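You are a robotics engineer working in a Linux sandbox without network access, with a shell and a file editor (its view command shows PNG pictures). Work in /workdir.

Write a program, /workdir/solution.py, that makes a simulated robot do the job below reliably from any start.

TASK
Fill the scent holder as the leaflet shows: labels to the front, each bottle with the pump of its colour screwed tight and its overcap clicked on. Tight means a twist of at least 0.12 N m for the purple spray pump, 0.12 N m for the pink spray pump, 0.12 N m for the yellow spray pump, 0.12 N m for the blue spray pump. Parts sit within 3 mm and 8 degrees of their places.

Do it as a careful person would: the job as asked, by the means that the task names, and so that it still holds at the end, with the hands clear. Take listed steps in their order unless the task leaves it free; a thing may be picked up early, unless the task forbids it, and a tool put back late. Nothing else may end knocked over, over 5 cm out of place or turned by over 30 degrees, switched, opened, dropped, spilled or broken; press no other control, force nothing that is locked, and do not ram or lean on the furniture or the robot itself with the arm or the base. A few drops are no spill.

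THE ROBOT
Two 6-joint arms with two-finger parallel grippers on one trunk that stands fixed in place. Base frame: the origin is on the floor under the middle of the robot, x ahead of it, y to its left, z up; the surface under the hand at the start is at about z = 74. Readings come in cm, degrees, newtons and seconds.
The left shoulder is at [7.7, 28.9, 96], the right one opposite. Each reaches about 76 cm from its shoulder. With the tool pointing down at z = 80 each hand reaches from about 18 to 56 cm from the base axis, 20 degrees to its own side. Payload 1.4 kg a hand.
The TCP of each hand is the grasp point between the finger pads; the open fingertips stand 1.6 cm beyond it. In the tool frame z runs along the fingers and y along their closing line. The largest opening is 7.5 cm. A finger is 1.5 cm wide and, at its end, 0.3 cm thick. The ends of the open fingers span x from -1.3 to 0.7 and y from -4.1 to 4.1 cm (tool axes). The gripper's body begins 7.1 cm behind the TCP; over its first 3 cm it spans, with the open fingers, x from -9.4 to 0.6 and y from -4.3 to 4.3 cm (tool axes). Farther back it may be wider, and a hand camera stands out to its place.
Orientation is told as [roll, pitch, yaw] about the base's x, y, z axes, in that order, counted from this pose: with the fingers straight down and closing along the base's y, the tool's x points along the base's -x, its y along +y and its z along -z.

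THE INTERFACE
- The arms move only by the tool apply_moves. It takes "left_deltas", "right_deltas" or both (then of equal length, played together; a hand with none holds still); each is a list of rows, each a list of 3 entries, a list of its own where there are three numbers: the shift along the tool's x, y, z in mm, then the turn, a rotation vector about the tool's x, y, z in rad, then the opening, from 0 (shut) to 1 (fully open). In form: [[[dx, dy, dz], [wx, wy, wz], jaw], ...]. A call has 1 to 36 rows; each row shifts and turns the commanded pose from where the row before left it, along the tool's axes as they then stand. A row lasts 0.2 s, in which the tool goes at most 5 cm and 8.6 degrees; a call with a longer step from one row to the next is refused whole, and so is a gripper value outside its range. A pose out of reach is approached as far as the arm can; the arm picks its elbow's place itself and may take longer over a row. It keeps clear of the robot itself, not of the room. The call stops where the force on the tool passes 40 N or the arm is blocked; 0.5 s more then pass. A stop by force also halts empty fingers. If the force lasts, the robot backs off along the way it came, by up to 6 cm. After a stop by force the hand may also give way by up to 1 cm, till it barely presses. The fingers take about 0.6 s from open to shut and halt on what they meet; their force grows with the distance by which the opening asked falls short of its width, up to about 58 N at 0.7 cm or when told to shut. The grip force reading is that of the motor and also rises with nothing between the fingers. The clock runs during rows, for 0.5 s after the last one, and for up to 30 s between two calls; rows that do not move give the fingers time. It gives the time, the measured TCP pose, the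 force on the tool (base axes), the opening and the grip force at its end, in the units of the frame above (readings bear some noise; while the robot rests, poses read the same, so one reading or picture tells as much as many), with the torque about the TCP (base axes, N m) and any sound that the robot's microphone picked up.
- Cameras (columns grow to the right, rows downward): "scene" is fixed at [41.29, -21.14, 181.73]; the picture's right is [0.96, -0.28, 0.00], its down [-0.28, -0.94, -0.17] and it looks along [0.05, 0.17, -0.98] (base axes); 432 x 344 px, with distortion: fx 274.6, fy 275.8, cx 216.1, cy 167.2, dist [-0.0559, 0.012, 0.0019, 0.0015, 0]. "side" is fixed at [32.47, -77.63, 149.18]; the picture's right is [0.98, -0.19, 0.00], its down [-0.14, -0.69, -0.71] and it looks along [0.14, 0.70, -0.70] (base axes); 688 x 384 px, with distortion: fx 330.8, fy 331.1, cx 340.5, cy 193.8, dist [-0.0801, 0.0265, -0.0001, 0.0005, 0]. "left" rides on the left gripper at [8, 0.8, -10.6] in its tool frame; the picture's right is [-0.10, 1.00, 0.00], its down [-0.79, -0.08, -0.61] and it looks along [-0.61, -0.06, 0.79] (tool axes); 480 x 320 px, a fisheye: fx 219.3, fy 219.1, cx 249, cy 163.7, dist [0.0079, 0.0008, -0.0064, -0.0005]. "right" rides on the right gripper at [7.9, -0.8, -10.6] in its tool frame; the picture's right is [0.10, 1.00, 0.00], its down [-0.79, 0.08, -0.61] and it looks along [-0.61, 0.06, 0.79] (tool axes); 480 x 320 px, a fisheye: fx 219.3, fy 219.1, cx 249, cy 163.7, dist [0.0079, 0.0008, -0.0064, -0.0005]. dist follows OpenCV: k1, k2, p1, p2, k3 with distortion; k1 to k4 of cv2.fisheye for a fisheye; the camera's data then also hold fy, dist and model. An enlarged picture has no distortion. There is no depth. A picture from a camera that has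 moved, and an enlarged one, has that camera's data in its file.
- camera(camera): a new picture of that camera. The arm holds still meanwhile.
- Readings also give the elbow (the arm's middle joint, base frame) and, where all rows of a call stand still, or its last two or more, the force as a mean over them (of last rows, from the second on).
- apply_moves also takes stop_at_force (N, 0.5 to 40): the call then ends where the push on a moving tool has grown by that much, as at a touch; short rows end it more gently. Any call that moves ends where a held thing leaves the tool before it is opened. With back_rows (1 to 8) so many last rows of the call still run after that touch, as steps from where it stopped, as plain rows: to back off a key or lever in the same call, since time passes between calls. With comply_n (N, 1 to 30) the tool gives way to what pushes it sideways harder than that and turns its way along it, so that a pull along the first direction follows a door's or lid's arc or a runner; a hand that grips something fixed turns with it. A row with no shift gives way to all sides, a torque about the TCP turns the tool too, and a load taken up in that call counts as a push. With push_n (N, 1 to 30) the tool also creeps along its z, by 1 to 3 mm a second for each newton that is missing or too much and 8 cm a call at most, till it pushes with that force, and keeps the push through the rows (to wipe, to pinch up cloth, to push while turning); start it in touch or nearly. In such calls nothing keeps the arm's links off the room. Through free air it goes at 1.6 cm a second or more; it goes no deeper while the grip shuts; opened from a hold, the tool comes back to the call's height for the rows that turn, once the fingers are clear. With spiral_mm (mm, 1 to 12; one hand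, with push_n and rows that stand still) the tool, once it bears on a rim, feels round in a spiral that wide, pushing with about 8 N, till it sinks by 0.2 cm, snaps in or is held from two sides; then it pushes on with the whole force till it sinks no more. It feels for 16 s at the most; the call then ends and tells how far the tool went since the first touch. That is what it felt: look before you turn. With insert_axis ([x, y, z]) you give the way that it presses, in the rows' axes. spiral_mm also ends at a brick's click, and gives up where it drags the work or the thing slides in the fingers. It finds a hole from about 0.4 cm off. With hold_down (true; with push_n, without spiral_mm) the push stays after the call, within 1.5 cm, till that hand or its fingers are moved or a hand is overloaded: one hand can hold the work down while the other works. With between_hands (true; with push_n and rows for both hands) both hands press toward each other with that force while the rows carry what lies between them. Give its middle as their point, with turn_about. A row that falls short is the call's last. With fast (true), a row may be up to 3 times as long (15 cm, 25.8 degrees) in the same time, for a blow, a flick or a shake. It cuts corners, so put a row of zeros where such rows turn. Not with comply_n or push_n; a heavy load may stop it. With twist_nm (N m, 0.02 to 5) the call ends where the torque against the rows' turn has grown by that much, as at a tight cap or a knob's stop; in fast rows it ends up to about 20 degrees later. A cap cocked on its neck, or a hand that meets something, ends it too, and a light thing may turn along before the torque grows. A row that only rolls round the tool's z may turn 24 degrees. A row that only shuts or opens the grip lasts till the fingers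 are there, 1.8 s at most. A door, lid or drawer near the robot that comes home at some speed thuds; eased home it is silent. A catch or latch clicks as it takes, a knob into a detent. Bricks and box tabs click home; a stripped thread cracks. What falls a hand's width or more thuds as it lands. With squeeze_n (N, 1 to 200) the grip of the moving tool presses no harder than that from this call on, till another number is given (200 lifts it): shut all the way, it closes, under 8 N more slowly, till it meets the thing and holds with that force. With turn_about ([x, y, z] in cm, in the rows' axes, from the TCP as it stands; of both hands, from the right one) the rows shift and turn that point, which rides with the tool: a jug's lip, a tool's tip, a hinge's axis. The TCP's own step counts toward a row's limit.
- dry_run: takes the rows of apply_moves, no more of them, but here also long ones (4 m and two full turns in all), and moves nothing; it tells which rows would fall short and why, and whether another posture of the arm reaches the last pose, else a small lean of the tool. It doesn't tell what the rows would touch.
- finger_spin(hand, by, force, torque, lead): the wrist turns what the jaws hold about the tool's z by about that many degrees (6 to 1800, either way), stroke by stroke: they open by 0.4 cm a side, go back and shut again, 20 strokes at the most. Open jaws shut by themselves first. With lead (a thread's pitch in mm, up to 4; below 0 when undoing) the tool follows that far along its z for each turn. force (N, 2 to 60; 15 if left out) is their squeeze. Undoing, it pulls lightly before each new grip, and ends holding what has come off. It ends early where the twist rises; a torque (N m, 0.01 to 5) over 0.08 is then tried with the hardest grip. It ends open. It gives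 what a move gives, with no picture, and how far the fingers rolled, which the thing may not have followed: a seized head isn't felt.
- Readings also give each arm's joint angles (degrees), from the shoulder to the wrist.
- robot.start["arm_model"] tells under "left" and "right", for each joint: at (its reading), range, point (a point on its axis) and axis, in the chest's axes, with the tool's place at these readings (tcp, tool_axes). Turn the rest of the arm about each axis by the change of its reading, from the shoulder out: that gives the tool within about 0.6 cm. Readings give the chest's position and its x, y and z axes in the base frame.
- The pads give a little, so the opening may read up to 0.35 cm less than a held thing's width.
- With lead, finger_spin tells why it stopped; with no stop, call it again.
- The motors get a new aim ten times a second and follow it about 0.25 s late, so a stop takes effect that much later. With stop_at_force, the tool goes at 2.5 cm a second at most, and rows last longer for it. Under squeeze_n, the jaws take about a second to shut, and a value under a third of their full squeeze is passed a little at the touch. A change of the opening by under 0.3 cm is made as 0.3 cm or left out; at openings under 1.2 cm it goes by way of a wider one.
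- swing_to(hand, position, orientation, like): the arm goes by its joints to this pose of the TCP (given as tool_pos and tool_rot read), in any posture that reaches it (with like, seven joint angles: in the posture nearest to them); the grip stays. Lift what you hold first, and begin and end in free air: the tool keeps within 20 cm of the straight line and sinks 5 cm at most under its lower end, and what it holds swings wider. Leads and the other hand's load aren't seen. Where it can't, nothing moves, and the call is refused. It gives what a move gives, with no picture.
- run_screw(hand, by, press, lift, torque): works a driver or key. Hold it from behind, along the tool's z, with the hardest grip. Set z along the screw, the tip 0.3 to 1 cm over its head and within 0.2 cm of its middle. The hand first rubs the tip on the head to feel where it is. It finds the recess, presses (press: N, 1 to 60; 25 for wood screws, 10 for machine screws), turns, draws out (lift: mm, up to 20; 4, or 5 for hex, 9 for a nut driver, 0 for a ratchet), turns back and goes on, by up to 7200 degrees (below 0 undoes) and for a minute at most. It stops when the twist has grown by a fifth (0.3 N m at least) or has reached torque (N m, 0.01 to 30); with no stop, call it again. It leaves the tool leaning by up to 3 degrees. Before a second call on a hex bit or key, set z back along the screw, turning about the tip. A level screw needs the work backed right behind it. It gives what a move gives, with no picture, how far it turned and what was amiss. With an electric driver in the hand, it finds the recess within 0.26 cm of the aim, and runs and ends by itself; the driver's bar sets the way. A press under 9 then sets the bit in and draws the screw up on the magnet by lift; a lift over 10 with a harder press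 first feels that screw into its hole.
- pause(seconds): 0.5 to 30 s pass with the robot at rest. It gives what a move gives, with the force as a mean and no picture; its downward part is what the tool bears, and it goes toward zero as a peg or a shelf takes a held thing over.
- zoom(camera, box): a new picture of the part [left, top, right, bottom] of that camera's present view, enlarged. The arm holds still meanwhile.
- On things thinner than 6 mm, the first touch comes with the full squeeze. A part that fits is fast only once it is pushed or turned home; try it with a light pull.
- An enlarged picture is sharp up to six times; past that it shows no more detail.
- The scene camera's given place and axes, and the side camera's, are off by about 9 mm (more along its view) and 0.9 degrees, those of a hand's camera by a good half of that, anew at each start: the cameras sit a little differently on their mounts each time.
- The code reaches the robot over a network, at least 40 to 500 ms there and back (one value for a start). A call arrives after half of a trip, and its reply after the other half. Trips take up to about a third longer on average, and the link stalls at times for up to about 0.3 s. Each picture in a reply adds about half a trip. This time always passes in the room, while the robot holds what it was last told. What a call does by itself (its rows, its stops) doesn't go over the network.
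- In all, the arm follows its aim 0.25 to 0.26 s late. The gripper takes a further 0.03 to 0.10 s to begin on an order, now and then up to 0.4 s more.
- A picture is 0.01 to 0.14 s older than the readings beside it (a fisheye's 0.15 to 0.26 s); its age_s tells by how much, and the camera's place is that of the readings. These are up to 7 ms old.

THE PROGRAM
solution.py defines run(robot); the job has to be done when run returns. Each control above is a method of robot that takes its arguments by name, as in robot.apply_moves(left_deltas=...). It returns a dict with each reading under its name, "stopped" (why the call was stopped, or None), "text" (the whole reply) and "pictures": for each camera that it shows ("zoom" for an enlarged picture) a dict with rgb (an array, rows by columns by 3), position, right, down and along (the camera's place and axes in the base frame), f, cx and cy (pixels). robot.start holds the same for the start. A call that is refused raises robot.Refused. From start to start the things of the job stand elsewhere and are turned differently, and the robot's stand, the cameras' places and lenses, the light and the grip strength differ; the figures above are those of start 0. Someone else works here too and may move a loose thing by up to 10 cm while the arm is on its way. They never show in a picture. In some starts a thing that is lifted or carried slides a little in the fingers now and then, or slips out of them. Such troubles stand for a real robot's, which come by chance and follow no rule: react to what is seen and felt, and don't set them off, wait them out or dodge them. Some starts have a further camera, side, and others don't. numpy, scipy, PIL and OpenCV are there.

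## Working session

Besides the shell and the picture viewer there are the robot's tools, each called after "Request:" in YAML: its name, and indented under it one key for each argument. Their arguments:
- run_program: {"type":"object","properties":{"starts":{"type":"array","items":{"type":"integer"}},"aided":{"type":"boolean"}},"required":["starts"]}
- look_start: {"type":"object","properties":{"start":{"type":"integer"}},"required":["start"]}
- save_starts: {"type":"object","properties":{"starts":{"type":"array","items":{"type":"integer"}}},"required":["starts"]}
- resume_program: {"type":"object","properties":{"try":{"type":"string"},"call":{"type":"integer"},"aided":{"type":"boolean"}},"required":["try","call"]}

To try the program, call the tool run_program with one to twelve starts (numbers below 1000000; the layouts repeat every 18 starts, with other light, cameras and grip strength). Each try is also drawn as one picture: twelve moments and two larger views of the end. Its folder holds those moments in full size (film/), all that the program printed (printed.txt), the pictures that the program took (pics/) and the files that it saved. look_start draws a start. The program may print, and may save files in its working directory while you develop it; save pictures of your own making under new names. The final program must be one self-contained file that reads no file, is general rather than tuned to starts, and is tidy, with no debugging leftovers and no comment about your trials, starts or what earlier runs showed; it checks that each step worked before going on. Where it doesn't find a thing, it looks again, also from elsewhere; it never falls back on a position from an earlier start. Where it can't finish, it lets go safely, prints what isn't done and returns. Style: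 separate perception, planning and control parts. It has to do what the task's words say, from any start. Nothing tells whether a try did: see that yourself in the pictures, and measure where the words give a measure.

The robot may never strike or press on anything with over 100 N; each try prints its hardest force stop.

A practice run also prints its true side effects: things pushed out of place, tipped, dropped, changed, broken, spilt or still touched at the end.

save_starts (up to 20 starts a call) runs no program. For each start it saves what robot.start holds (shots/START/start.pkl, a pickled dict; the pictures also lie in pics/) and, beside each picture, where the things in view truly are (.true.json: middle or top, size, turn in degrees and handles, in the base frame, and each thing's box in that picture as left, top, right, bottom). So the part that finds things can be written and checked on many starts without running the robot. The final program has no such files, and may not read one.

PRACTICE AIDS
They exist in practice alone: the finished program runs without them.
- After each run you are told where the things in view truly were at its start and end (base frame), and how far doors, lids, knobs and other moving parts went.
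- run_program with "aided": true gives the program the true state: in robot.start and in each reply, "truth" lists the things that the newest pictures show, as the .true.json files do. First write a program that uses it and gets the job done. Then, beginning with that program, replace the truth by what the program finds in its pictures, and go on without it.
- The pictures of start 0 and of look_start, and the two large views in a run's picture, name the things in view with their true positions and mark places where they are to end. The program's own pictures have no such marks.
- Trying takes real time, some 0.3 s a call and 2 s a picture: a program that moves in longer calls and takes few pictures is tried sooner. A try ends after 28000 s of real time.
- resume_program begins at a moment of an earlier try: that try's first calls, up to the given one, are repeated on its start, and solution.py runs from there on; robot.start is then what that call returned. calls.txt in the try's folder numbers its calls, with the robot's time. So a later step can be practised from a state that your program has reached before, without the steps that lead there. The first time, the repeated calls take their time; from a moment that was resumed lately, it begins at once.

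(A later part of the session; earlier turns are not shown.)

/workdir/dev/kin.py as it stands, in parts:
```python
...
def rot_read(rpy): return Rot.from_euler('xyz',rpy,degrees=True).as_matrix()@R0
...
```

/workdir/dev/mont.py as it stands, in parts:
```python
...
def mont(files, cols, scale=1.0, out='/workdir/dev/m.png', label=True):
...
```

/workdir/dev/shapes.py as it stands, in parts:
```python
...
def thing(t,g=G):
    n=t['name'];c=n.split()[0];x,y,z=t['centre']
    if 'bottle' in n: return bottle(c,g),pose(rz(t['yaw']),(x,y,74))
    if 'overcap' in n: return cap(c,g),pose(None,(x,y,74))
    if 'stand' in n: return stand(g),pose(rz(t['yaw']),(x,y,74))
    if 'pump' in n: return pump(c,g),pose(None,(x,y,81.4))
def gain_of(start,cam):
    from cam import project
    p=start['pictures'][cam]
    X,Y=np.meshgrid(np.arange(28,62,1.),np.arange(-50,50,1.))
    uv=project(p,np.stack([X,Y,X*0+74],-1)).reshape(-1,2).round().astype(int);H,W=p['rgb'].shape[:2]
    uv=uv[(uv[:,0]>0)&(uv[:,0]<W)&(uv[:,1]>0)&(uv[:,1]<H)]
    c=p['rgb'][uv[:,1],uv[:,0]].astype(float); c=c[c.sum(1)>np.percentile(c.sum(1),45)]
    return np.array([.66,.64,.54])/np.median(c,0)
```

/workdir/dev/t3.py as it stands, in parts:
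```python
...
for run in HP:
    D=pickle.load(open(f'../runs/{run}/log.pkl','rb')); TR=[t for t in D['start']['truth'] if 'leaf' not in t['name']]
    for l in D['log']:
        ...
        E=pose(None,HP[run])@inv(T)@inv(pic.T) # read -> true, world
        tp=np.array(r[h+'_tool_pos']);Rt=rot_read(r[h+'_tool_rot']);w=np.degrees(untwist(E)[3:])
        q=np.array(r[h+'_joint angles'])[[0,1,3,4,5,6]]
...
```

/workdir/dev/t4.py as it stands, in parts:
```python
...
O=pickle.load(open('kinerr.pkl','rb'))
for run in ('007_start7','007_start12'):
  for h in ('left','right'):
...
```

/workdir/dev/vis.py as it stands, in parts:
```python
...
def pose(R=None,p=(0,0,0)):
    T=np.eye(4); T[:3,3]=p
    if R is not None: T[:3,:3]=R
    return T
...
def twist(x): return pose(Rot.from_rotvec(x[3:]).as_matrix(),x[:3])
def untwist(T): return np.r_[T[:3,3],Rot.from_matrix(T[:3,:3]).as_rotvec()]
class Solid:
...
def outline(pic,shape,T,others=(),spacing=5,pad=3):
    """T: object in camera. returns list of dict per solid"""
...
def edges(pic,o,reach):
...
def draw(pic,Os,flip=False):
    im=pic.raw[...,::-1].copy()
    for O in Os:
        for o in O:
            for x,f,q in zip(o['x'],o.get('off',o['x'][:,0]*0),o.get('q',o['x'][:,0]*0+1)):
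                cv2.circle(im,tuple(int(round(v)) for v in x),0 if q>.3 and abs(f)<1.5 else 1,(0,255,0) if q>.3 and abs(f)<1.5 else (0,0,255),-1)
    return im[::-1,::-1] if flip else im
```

```bash
cd /workdir/dev; python3 - <<'E' | sed 's/  */ /g'
import pickle,numpy as np
np.set_printoptions(precision=2,suppress=True,linewidth=200)
D=pickle.load(open('../runs/008_start7/log.pkl','rb'))
M=[l for l in D['log'] if l['tag'] in('line','fine')][4:64]
d=np.degrees
for j in (1,2,3):
    print('joint',j,'(want, moved, slack before, slack after)')
    print(' | '.join('%.2f %.2f %.2f %.2f'%(d(l['qd']-l['q0'])[j],d(l['q']-l['q0'])[j],d(l['qc0']-l['q0'])[j],d(l['qc']-l['q'])[j]) for l in M[5:30]))
print('rms final err per joint',np.sqrt(np.mean([d(l['qd']-l['q'])**2 for l in M if l['tag']=='fine'],0)))
E
```

```text
joint 1 (want, moved, slack before, slack after)
0.94 0.97 -1.24 1.35 | -0.02 0.05 1.35 1.28 | -0.07 -0.17 1.28 -1.13 | 0.10 0.26 -1.13 1.19 | -0.15 -0.13 1.19 -1.15 | 1.15 0.93 -1.15 1.41 | 0.22 0.07 1.41 1.34 | 0.15 0.10 1.34 1.38 | 0.05 0.31 1.38 1.12 | -0.26 -0.17 1.12 -1.24 | -4.42 -4.00 -1.24 -1.65 | -0.41 0.00 -1.65 -1.65 | -0.41 -0.56 -1.65 -1.51 | 0.14 0.11 -1.51 1.16 | 0.03 0.11 1.16 1.08 | -2.44 -2.52 1.08 -1.43 | 0.07 0.11 -1.43 1.12 | -0.04 0.09 1.12 0.98 | -0.13 -0.14 0.98 -1.50 | 0.01 -0.40 -1.50 -1.09 | 4.21 3.79 -1.09 1.54 | 0.42 0.06 1.54 1.48 | 0.37 0.43 1.48 1.42 | -0.05 -0.13 1.42 -1.42 | 0.08 0.14 -1.42 1.36
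joint 2 (want, moved, slack before, slack after)
-0.45 -0.17 0.97 -1.61 | -0.30 -0.43 -1.61 -1.49 | 0.12 0.52 -1.49 0.57 | -0.39 -0.52 0.57 -1.35 | 0.12 0.15 -1.35 0.55 | 2.07 2.09 0.55 0.53 | -0.02 -0.00 0.53 0.51 | -0.02 0.00 0.51 0.49 | -0.02 -0.02 0.49 0.48 | -0.01 0.14 0.48 0.34 | 3.12 2.47 0.34 1.20 | 0.65 0.01 1.20 1.18 | 0.63 0.88 1.18 0.93 | -0.24 -0.11 0.93 -1.49 | -0.13 -0.29 -1.49 -1.32 | 7.77 7.81 -1.32 0.90 | -0.04 0.01 0.90 0.86 | -0.04 -0.04 0.86 -1.33 | -0.00 -0.10 -1.33 -1.23 | 0.09 0.60 -1.23 0.43 | -8.78 -8.17 0.43 -1.94 | -0.60 -0.08 -1.94 -1.85 | -0.52 -0.74 -1.85 -1.62 | 0.21 0.09 -1.62 0.54 | 0.12 0.01 0.54 0.65
joint 3 (want, moved, slack before, slack after)
-0.64 -0.66 -0.93 -0.92 | 0.03 -0.35 -0.92 -0.55 | 0.37 -0.05 -0.55 1.26 | 0.42 0.75 1.26 0.93 | -0.32 -0.14 0.93 -1.10 | -3.57 -3.52 -1.10 -1.15 | -0.05 0.01 -1.15 -1.16 | -0.06 0.00 -1.16 -1.22 | -0.06 -0.02 -1.22 -1.25 | -0.04 -0.38 -1.25 -0.91 | 1.63 1.47 -0.91 1.08 | 0.16 0.11 1.08 0.98 | 0.05 0.11 0.98 0.92 | -0.06 -0.61 0.92 -0.71 | 0.54 0.30 -0.71 1.16 | -4.95 -4.68 1.16 -0.98 | -0.27 -0.30 -0.98 -0.67 | 0.03 -0.03 -0.67 -0.61 | 0.06 0.17 -0.61 1.05 | -0.11 -0.10 1.05 -0.68 | 4.36 4.03 -0.68 1.38 | 0.32 0.04 1.38 1.34 | 0.28 0.55 1.34 1.07 | -0.25 -0.09 1.07 -0.85 | -0.17 -0.01 -0.85 -1.01
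rms final err per joint [0.13 0.15 0.22 0.2 0.12 0.15]
```

```bash
cd /workdir/dev; cat > t5.py <<'E'
from shapefit import *
from kin import rot_read
def fingers(w,g):
    o=[]
    for s in (1,-1):
        sec=lambda z,x0,x1,y0,y1:[[x,s*(w/2+y),z] for x in (x0,x1) for y in (y0,y1)]
        A=sec(1.6,g['x0'],0.6,g['i0'],g['t0']);B=sec(g['zk'],g['x1'],g['xf1'],g['i1'],g['t1']);C=sec(-4.0,g['x2'],g['xf2'],g['i2'],g['t2'])
        o+=[Solid(A+B,'dark'),Solid(B+C,'dark')]
    return o
g=dict(x0=-.4,i0=0,t0=.25,zk=-.6,x1=-2.1,xf1=.6,i1=0,t1=.6,x2=-5.5,xf2=.6,i2=.2,t2=1.9)
groups=[]
for run in ('007_start7','007_start12'):
    D=pickle.load(open(f'../runs/{run}/log.pkl','rb'))
    for h in ('left','right'):
        V=[]
        for l in D['log']:
            if l['tag']=='move' and l['hand']==h: r=l['r']
            if l['tag']=='fingersz' and l['cam']==h:
                pic=Pic(l['r']['pictures']['zoom'],gain_of(D['start'],h)); V.append((pic,r[h+'_gripper_width'])); T0=inv(pic.T)@pose(rot_read(r[h+'_tool_rot']),r[h+'_tool_pos'])
        T=fit(V[1][0],fingers(V[1][1],g),T0,[.4,.4,.4,.3,.3,.3],reaches=(40,30,20,12,6))[0]
        groups.append(dict(V=V,T0=T0,T=T,sig=[.4,.4,.4,.4,.4,.4]))
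D=pickle.load(open(f'../runs/008_start7/log.pkl','rb'))
for l in D['log']:
    if l['tag'] in('line','fine'): r=l['r']
    if l['tag']=='finger':
        pic=Pic(l['r']['pictures']['zoom'],gain_of(D['start'],'left'));w=r['right_gripper_width'];T0=inv(pic.T)@pose(rot_read(r['right_tool_rot']),r['right_tool_pos'])
        T=max((fit(pic,fingers(w,g),T0,[1,1,1,2,2,2],reaches=(40,30,20,12,6),start=pose(None,(a,b,0))@T0) for a in (-1.5,0,1.5) for b in (-1.5,0,1.5)),key=lambda r:r[2])[0]
        groups.append(dict(V=[(pic,w)],T0=T,T=T,sig=[1,1,1,2,2,2]))
names=list(g);g0=dict(g);ps=.5
for reach in (16,12,8,6,4,4,3,3):
    H=np.eye(len(names))/ps**2; b=np.array([g0[n]-g[n] for n in names])/ps**2; back=[]
    for it in groups:
        T=it['T'];JJ=[];SS=[];W=[];RR=[];it['O']=[]
        for pic,wd in it['V']:
            sh=fingers(wd,g);O=outline(pic,sh,T)
            for o in O:
                k=o['P'][:,2]>-3.8
                for key in 'ijtPxn': o[key]=o[key][k]
                o['rim']=0
            O=[o for o in O if len(o['t'])];it['O'].append(O)
            for o in O: o['off'],o['q']=edges(pic,o,reach)
            P,n,r,q=(np.concatenate([o[k] for o in O]) for k in ('P','n','off','q'));sc=max(.7,reach/3);W.append(q/(1+(r/sc)**2)**2/(sc*sc*6));Pc=app(T,P);RR.append(r)
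            gg=np.c_[n,-(n*Pc[:,:2]).sum(1)/Pc[:,2]]*pic.f/Pc[:,2:]@T[:3,:3]; JJ.append(np.c_[gg,np.cross(P,gg)]);Js=[]
            for nm in names:
                s2=fingers(wd,{**g,nm:g[nm]+1e-3}); P2=np.concatenate([s2[o['k']].pts[o['i']]*(1-o['t'][:,None])+s2[o['k']].pts[o['j']]*o['t'][:,None] for o in O]); Js.append(((P2-P)*gg).sum(1)/1e-3)
            SS.append(np.array(Js).T)
        J,Js,w,r=map(np.concatenate,(JJ,SS,W,RR));Wp=np.diag(1/np.r_[it['sig'][:3],np.radians(it['sig'][3:])]**2)
        A=np.linalg.inv(J.T@(J*w[:,None])+Wp);B=J.T@(Js*w[:,None]);bp=J.T@(w*r)-Wp@untwist(inv(it['T0'])@T)
        H+=Js.T@(Js*w[:,None])-B.T@A@B; b+=Js.T@(w*r)-B.T@A@bp; back.append((A,B,bp))
    d=np.linalg.solve(H,b)
    for it,k in zip(groups,back): it['T']=it['T']@twist(k[0]@(k[2]-k[1]@d))
    for n,x in zip(names,d): g[n]+=x
print({n:round(float(v),2) for n,v in g.items()})
for it in groups[:4]: x=untwist(it['T0']@inv(it['T'])*1); x=untwist(inv(it['T0'])@it['T']); print(x[:3].round(2),np.degrees(x[3:]).round(1),[v[1] for v in it['V']])
mont([draw(groups[a]['V'][b][0],[groups[a]['O'][b]],1) for a,b in ((0,1),(3,3),(4,0),(6,0))],4,0.8)
E
python3 t5.py
```

```text
{'x0': -0.59, 'i0': 0.01, 't0': 0.34, 'zk': -0.53, 'x1': -2.32, 'xf1': 0.6, 'i1': 0.03, 't1': 0.57, 'x2': -5.55, 'xf2': 0.62, 'i2': 0.28, 't2': 1.95}
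[ 0.05  0.21 -0.4 ] [-0.1  0.3  0. ] [7.51, 4.51, 2.59, 0.0]
[0.01 0.61 0.11] [ 0.1 -0.2 -0.3] [7.51, 4.51, 2.59, 0.0]
[-0.13 -0.14 -0.45] [ 0.1  0.1 -0.2] [7.49, 4.5, 2.59, 0.0]
[ 0.   -0.17  0.56] [ 0.2 -0.  -0. ] [7.49, 4.5, 2.59, 0.0]
```

View /workdir/dev/m.png

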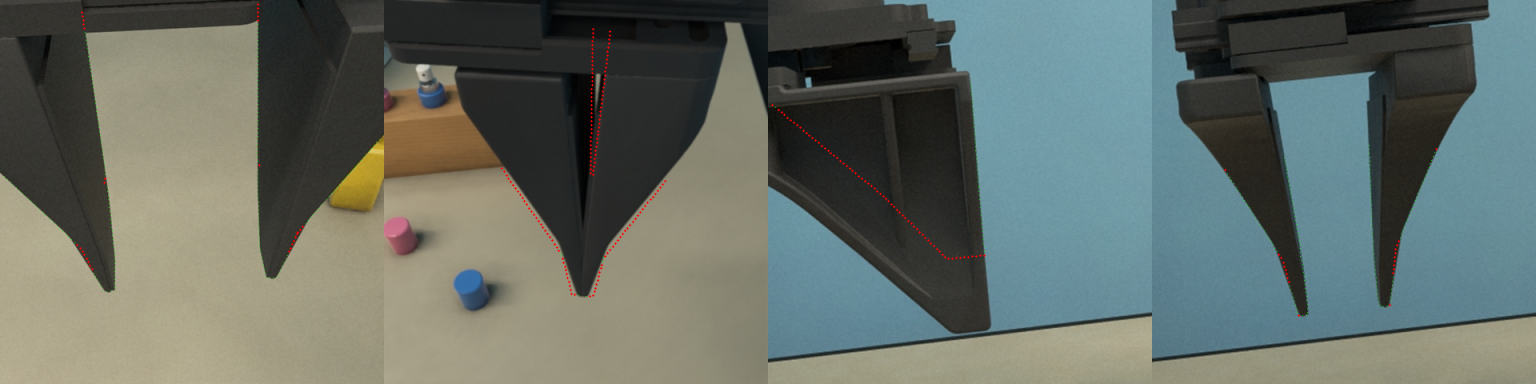

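```bash
cd /workdir/dev; sed -i "s/if l\['tag'\]=='fingersz' and l\['cam'\]==h:/if l['tag']=='fingersz' and l['cam']==h and r[h+'_gripper_width']>1:/; s/for a in (-1.5,0,1.5) for b in (-1.5,0,1.5)/for a in (-2,-1,0,1,2) for b in (-3,-2,-1,0,1,2,3)/; s/((0,1),(3,3),(4,0),(6,0))/((0,1),(3,0),(4,0),(6,0))/" t5.py; python3 t5.py
```

```text
{'x0': -0.6, 'i0': 0.01, 't0': 0.31, 'zk': -0.68, 'x1': -2.37, 'xf1': 0.51, 'i1': 0.03, 't1': 0.73, 'x2': -5.59, 'xf2': 0.59, 'i2': 0.29, 't2': 1.99}
[ 0.05  0.22 -0.39] [-0.1  0.4 -0.1] [7.51, 4.51, 2.59]
[-0.    0.62  0.12] [ 0.1 -0.2 -0.3] [7.51, 4.51, 2.59]
[-0.16 -0.17 -0.46] [ 0.1  0.1 -0.2] [7.49, 4.5, 2.59]
[ 0.   -0.16  0.57] [0.2 0.  0. ] [7.49, 4.5, 2.59]
```

View /workdir/dev/m.png

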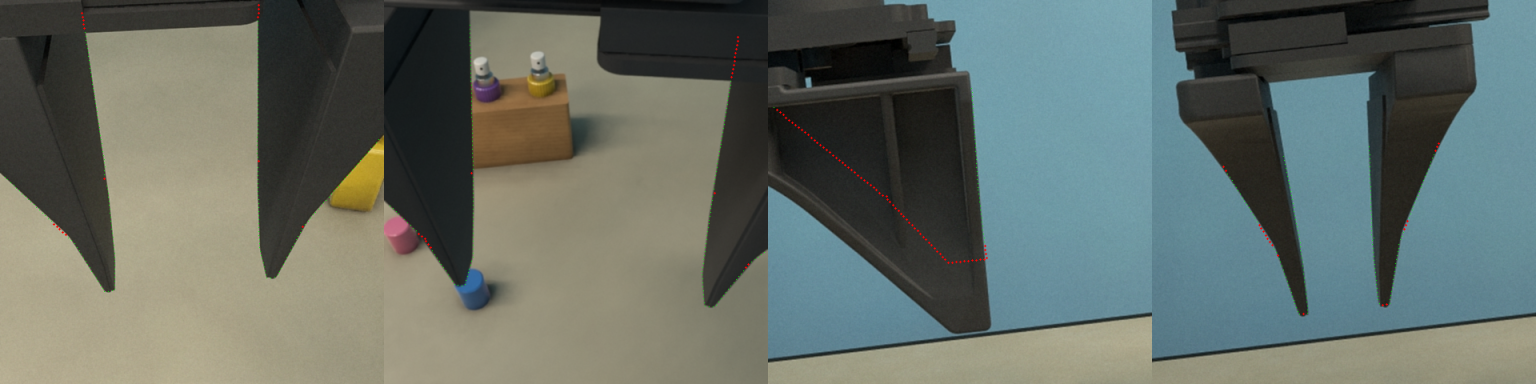

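```bash
cd /workdir/dev/src; cat > 1_geometry.py <<'E'
"""Fill the scent holder: the bottles first, then their pumps, then their overcaps.

Lengths are in cm and angles in degrees, except joint angles and twists (radians).
Poses are 4 x 4 matrices in the base frame.

Parts of the file: geometry, perception, planning, control, and the job itself.
"""
import itertools
from functools import cached_property, lru_cache

import cv2
import numpy as np
from scipy.ndimage import maximum_filter1d
from scipy.optimize import least_squares
from scipy.spatial import ConvexHull
from scipy.spatial.transform import Rotation

# ======================================================================================
# Geometry
# ======================================================================================

TABLE = 74.0
HANDS = ("left", "right")
COLOURS = ("purple", "pink", "yellow", "blue")
UP = np.array([0.0, 0.0, 1.0])
TOOL_DOWN = np.diag([-1.0, 1.0, -1.0])
FULL_OPENING = 7.5

BOTTLE_HALF, SHOULDER, BOTTLE_HEIGHT, NECK_RADIUS = 2.1, 7.8, 9.8, 1.0
COLLAR_RADIUS, COLLAR_HEIGHT, PUMP_HEIGHT, TUBE_LENGTH = 1.35, 1.5, 4.0, 6.8
CAP_RADIUS, CAP_HEIGHT = 1.25, 3.0
HOLDER_HALF, HOLDER_HEIGHT, POCKET_FLOOR = (3.6, 14.6), 2.85, 0.6
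POCKETS = (10.8, 3.6, -3.6, -10.8)
STAND_HALF, STAND_HEIGHT = (11.0, 2.8), 7.4
STAND_SLOTS = (-8.4, -2.8, 2.8, 8.4)


class Setback(Exception):
    """A step did not go as planned; the scene has to be looked at again."""


def pose(rotation=None, position=(0, 0, 0)):
    out = np.eye(4)
    out[:3, 3] = position
    if rotation is not None:
        out[:3, :3] = rotation
    return out


def shift(x=0.0, y=0.0, z=0.0):
    return pose(None, (x, y, z))


def inverse(T):
    return pose(T[:3, :3].T, -T[:3, :3].T @ T[:3, 3])


def apply(T, points):
    return np.asarray(points, float) @ T[:3, :3].T + T[:3, 3]


def turn(axes, *angles):
    """A pose that only turns, about the named moving axes."""
    return pose(Rotation.from_euler(axes, angles if len(axes) > 1 else angles[0],
                                    degrees=True).as_matrix())


def from_twist(x):
    return pose(Rotation.from_rotvec(x[3:]).as_matrix(), x[:3])


def to_twist(T):
    return np.r_[T[:3, 3], Rotation.from_matrix(T[:3, :3]).as_rotvec()]


def yaw_of(T):
    return np.degrees(np.arctan2(T[1, 0], T[0, 0]))


def lean_of(T):
    return np.degrees(np.arccos(np.clip(T[2, 2], -1, 1)))


def wrap(angle, period=360.0):
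    return (angle + period / 2) % period - period / 2


def distance(A, B):
    return np.linalg.norm(A[:3, 3] - B[:3, 3])


def standing(x, y, yaw=0.0, z=TABLE):
    return shift(x, y, z) @ turn("Z", yaw)


def tool_pose(position, heading, lean):
    """The tool with a level closing line, its fingers leaning toward `heading`."""
    return shift(*position) @ turn("ZY", heading, -lean) @ pose(TOOL_DOWN)


class Solid:
    """A convex piece of a thing. With `facing` it is a flat mark seen from one side."""

    def __init__(self, points, paint, facing=None):
        self.points = np.asarray(points, float)
        self.paint = paint
        self.facing = None if facing is None else np.array(facing, float)
        self.middle = self.points.mean(0)
        self.radius = np.linalg.norm(self.points - self.middle, axis=1).max()

    @cached_property
    def planes(self):
        return np.unique(ConvexHull(self.points).equations.round(4), axis=0)

    def entry(self, eye, points, margin=0.0):
        """How far along each sight line (1 at its point) the solid begins; inf if missed."""
        start = self.planes[:, :3] @ eye + self.planes[:, 3] - margin
        slope = (points - eye) @ self.planes[:, :3].T
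        t = -start / np.where(slope == 0, 1e-12, slope)
        near = np.where(slope < 0, t, -np.inf).max(1)
        far = np.where(slope >= 0, t, np.inf).min(1)
        return np.where((near < far) & (far > 0), near, np.inf)


def lathe(*profile, steps=32):
    a = np.arange(steps) * 2 * np.pi / steps
    return np.vstack([np.c_[r * np.cos(a), r * np.sin(a), np.full(steps, z)] for r, z in profile])


def rounded_square(half_x, half_y, radius, z):
    a = np.linspace(0, np.pi / 2, 4)
    return np.vstack([np.c_[sx * (half_x - radius + radius * np.cos(a)),
                            sy * (half_y - radius + radius * np.sin(a)), np.full(4, z)]
                      for sx in (-1, 1) for sy in (-1, 1)])


def corners(xs, ys, zs):
    return np.array(list(itertools.product(xs, ys, zs)), float)


@lru_cache(None)
def bottle_shape(colour, label=False):
    r = 0.45
    body = [rounded_square(*[BOTTLE_HALF - r + r * np.sin(a)] * 2, r * np.sin(a) + 1e-3, z)
            for a in np.linspace(0, np.pi / 2, 4)
            for z in (r - r * np.cos(a), SHOULDER - r + r * np.cos(a))]
    shape = [Solid(np.vstack(body), colour),
             Solid(lathe((NECK_RADIUS, SHOULDER), (NECK_RADIUS, BOTTLE_HEIGHT)), colour),
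             Solid(lathe((0.7, BOTTLE_HEIGHT)), "hole", UP)]
    if label:
        shape.append(Solid(corners((-1.6, 1.6), [-BOTTLE_HALF], (2.6, 6.6)), "white", (0, -1, 0)))
    return tuple(shape)


@lru_cache(None)
def pump_shape(colour):
    return (Solid(lathe((COLLAR_RADIUS, 0), (COLLAR_RADIUS, COLLAR_HEIGHT - 0.1),
                        (COLLAR_RADIUS - 0.1, COLLAR_HEIGHT)), colour),
            Solid(lathe((0.9, COLLAR_HEIGHT), (0.9, 2.3), steps=16), None),
            Solid(lathe((0.7, 2.78), (0.7, PUMP_HEIGHT - 0.08), (0.62, PUMP_HEIGHT)), "any"))


@lru_cache(None)
def cap_shape(colour):
    return (Solid(lathe((CAP_RADIUS, 0), (CAP_RADIUS, CAP_HEIGHT - 0.12),
                        (CAP_RADIUS - 0.12, CAP_HEIGHT)), colour),)


@lru_cache(None)
def holder_shape(plates=()):
    shape = [Solid(np.vstack([rounded_square(*HOLDER_HALF, 0.4, z) for z in (0, HOLDER_HEIGHT)]),
                   "walnut")]
    shape += [Solid(corners((-2.22, 2.22), (y - 2.22, y + 2.22), [HOLDER_HEIGHT]), "hole", UP)
              for y in POCKETS]
    shape += [Solid(corners([-HOLDER_HALF[0]], (y - 2.91, y + 2.91), (0.38, 2.39)), colour,
                    (-1, 0, 0)) for y, colour in zip(POCKETS, plates)]
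    return tuple(shape)


@lru_cache(None)
def stand_shape():
    return (Solid(np.vstack([rounded_square(*STAND_HALF, 0.25, z) for z in (0, STAND_HEIGHT)]),
                  "pine"),)


# Sections of one finger in the tool frame: z, x from and to, y from and to beyond the pad.
FINGER = ((1.6, -0.57, 0.6, 0.01, 0.31), (-0.55, -2.3, 0.6, 0.03, 0.62),
          (-4.0, -5.6, 0.6, 0.29, 1.97), (-5.6, -8.0, 0.6, 0.3, 2.7))


@lru_cache(64)
def finger_shape(opening, sections=len(FINGER)):
    shape = []
    for side in (1, -1):
        cuts = [corners((x0, x1), side * (opening / 2 + np.array([y0, y1])), [z])
                for z, x0, x1, y0, y1 in FINGER[:sections]]
        shape += [Solid(np.vstack(pair), "dark") for pair in zip(cuts, cuts[1:])]
    return tuple(shape)


class Chain:
    """The joints of one arm as the motors read them."""

    MOVING = [0, 1, 3, 4, 5, 6]

    def __init__(self, start, hand):
        model = start["arm_model"][hand]
        chest = pose(np.array(start["chest axes"]).T, start["chest position"])
        self.at = np.radians(np.array(model["at"])[self.MOVING])
        self.limits = np.radians(np.array(model["range"])[self.MOVING]).T
        axes = np.array(model["axis"])[self.MOVING] @ chest[:3, :3].T
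        self.axes = axes / np.linalg.norm(axes, axis=1, keepdims=True)
        self.points = apply(chest, np.array(model["point"])[self.MOVING])
        tool = chest @ pose(np.array(model["tool_axes"]).T, model["tcp"])
        self.tool = pose(Rotation.from_matrix(tool[:3, :3]).as_matrix(), tool[:3, 3])
        along = (self.points[4] - self.points[5]) @ self.axes[5]
        self.wrist = self.points[5] + along * self.axes[5]

    def spin(self, joint, angles):
        return Rotation.from_rotvec(np.outer(angles, self.axes[joint])).as_matrix()

    def forward(self, q):
        """Tool poses, joint points and joint axes for rows of joint angles."""
        q = np.atleast_2d(q)
        frame = np.tile(np.eye(4), (len(q), 1, 1))
        points, axes = [], []
        for j, point in enumerate(self.points):
            points.append(frame[:, :3, :3] @ point + frame[:, :3, 3])
            axes.append(frame[:, :3, :3] @ self.axes[j])
            step = np.tile(np.eye(4), (len(q), 1, 1))
            step[:, :3, :3] = self.spin(j, q[:, j] - self.at[j])
            step[:, :3, 3] = point - step[:, :3, :3] @ point
            frame = frame @ step
        return frame @ self.tool, np.stack(points, 1), np.stack(axes, 1)

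    def jacobian(self, q, point):
        """Speed of `point` (cm) and of the tool's turning for each joint."""
        _, points, axes = self.forward(q)
        return np.vstack([np.cross(axes[0], point - points[0]).T, axes[0].T])

    def angle(self, joint, start, end):
        axis = self.axes[joint]
        return np.arctan2(np.cross(start, end) @ axis,
                          (start * end).sum(-1) - (start @ axis) * (end @ axis))

    def inverse(self, poses):
        """Joint angles with the elbow up for rows of poses; nan where out of reach."""
        poses = np.reshape(poses, (-1, 4, 4))
        p, across = self.points, self.axes[1]
        motion = poses @ inverse(self.tool)
        wrist = motion[:, :3, :3] @ self.wrist + motion[:, :3, 3]
        base = self.angle(0, self.wrist - p[0], wrist - p[0])
        undo = self.spin(0, -base)
        wrist = p[0] + np.einsum("nij,nj->ni", undo, wrist - p[0])
        rest = undo @ motion[:, :3, :3]
        roll_axis = rest @ self.axes[5]
        sense = np.sign(np.cross(self.axes[4], self.axes[5]) @ across)
        swing = sense * (np.arcsin(np.clip(roll_axis @ across, -1, 1))
                         - np.arcsin(self.axes[5] @ across))
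        pitch = self.angle(1, self.spin(4, swing) @ self.axes[5], roll_axis)
        rest = self.spin(4, -swing) @ self.spin(1, -pitch) @ rest
        roll = self.angle(5, across, rest @ across)
        goal = wrist - self.spin(1, pitch) @ (self.wrist - p[3]) - p[1]
        upper, fore = p[2] - p[1], p[3] - p[2]
        upper, fore, goal = (v - np.multiply.outer(v @ across, across) for v in (upper, fore, goal))
        cosine = (((goal ** 2).sum(1) - upper @ upper - fore @ fore)
                  / (2 * np.linalg.norm(upper) * np.linalg.norm(fore)))
        elbow = np.arccos(np.clip(cosine, -1, 1)) - self.angle(2, upper, fore)
        shoulder = self.angle(1, upper + self.spin(2, elbow) @ fore, goal)
        q = self.at + np.c_[base, shoulder, elbow, pitch - shoulder - elbow, swing, roll]
        middle = self.limits.mean(0)
        q = middle + wrap(q - middle, 2 * np.pi)
        q[np.abs(cosine) > 1] = np.nan
        return q


class ArmModel:
    """Where hand and camera truly are: the chain, with joint offsets, sag and camera mount."""

    SPREAD = np.r_[np.radians([1, 1.5, 1.5, 3, 3, 3]), np.radians([0.8, 0.8, 0.8]), [0.4] * 3,
                   [0.5] * 3, np.radians([0.5] * 3)]

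    def __init__(self, start, hand):
        self.chain = Chain(start, hand)
        self.errors = np.zeros(len(self.SPREAD))
        self.given_mount = inverse(read_pose(start, hand)) @ camera_pose(start["pictures"][hand])

    def true_joints(self, q):
        tool, points, _ = self.chain.forward(q)
        lever = np.linalg.norm(tool[:, None, :2, 3] - points[:, 1:4, :2], axis=2)
        true = np.atleast_2d(q) + self.errors[:6]
        true[:, 1:4] += self.errors[6:9] * (lever - [45, 28, 12]) / 25
        return true

    def tools(self, q):
        return shift(*self.errors[9:12]) @ self.chain.forward(self.true_joints(q))[0]

    def tool(self, q):
        return self.tools(q)[0]

    @property
    def mount(self):
        return self.given_mount @ from_twist(self.errors[12:])

    def joints(self, poses):
        """Motor angles that truly bring the tool to these poses; nan where out of reach."""
        true = self.chain.inverse(shift(*-self.errors[9:12]) @ poses)
        q = np.nan_to_num(true)
        for _ in range(3):
            q = q - (self.true_joints(q) - np.nan_to_num(true))
        return np.where(np.isnan(true), np.nan, q)


def read_pose(reading, hand):
    rotation = Rotation.from_euler("xyz", reading[hand + "_tool_rot"], degrees=True).as_matrix()
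    return pose(rotation @ TOOL_DOWN, reading[hand + "_tool_pos"])


def camera_pose(data):
    axes = np.array([data["right"], data["down"], data["along"]], float).T
    return pose(Rotation.from_matrix(axes).as_matrix(), data["position"])


E
cd ..; python3 - <<'E'
import pickle,time
exec(open('src/1_geometry.py').read())
np.set_printoptions(precision=3,suppress=True,linewidth=170)
for i in (0,7,15):
  s=pickle.load(open(f'../shots/{i}/start.pkl','rb'))
  for h in HANDS:
    M=ArmModel(s,h);C=M.chain; rng=np.random.default_rng(0)
    q=np.radians(np.array([0,30,90,30,90,0])+rng.uniform(-1,1,(2000,6))*[60,30,50,50,60,110])
    t=time.time();T=C.forward(q)[0];q2=C.inverse(T);e=np.degrees(abs(q2-q)); M.errors=rng.normal(size=18)*M.SPREAD; T=M.tools(q); T2=M.tools(np.nan_to_num(M.joints(T)))
    print(np.nanpercentile(e,95,axis=0),np.isnan(e).any(1).mean(),np.percentile(np.linalg.norm(T2[:,:3,3]-T[:,:3,3],axis=1),95),round(time.time()-t,3))
D=pickle.load(open('../runs/008_start7/log.pkl','rb'))
print([t for l in D['log'] for t in l['r'].get('truth',[]) if 'leaf' in t['name']][:1], set(t['name'] for l in D['log'] for t in l['r'].get('truth',[]) if not any(c in t['name'] for c in COLOURS)))
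print([ (k) for k in D['log'][-1]['r']][:5],[l for l in D['log'] if l['tag']=='cap'][0]['r'].keys())
E
```

```text
[0.003 0.004 0.006 0.005 0.002 0.003] 0.0 0.002407506877688342 0.026
[0.006 0.009 0.014 0.014 0.005 0.007] 0.0 0.005905153274693359 0.025
[0.004 0.01  0.014 0.013 0.003 0.006] 0.0 0.004792884117561489 0.024
[0.004 0.003 0.005 0.005 0.004 0.004] 0.0 0.003852172818131665 0.023
[0.002 0.002 0.003 0.002 0.002 0.002] 0.0 0.0014507199736455785 0.023
[0.006 0.016 0.022 0.022 0.005 0.009] 0.0 0.007917426160991056 0.023
[{'name': 'leaflet', 'centre': [79.2, -9.4, 87.3], 'size': [42.0, 19.3, 26.5], 'yaw': -73.0, 'tilt': 0, 'foot_top_z': [74.0, 100.5]}] {'pump stand', 'leaflet'}
['stopped', 'text', 'clock', 'left_tool_pos', 'left_tool_rot'] dict_keys(['stopped', 'text', '5.54 times; it has an f, cx and cy of its own', 'truth', 'pictures'])
```

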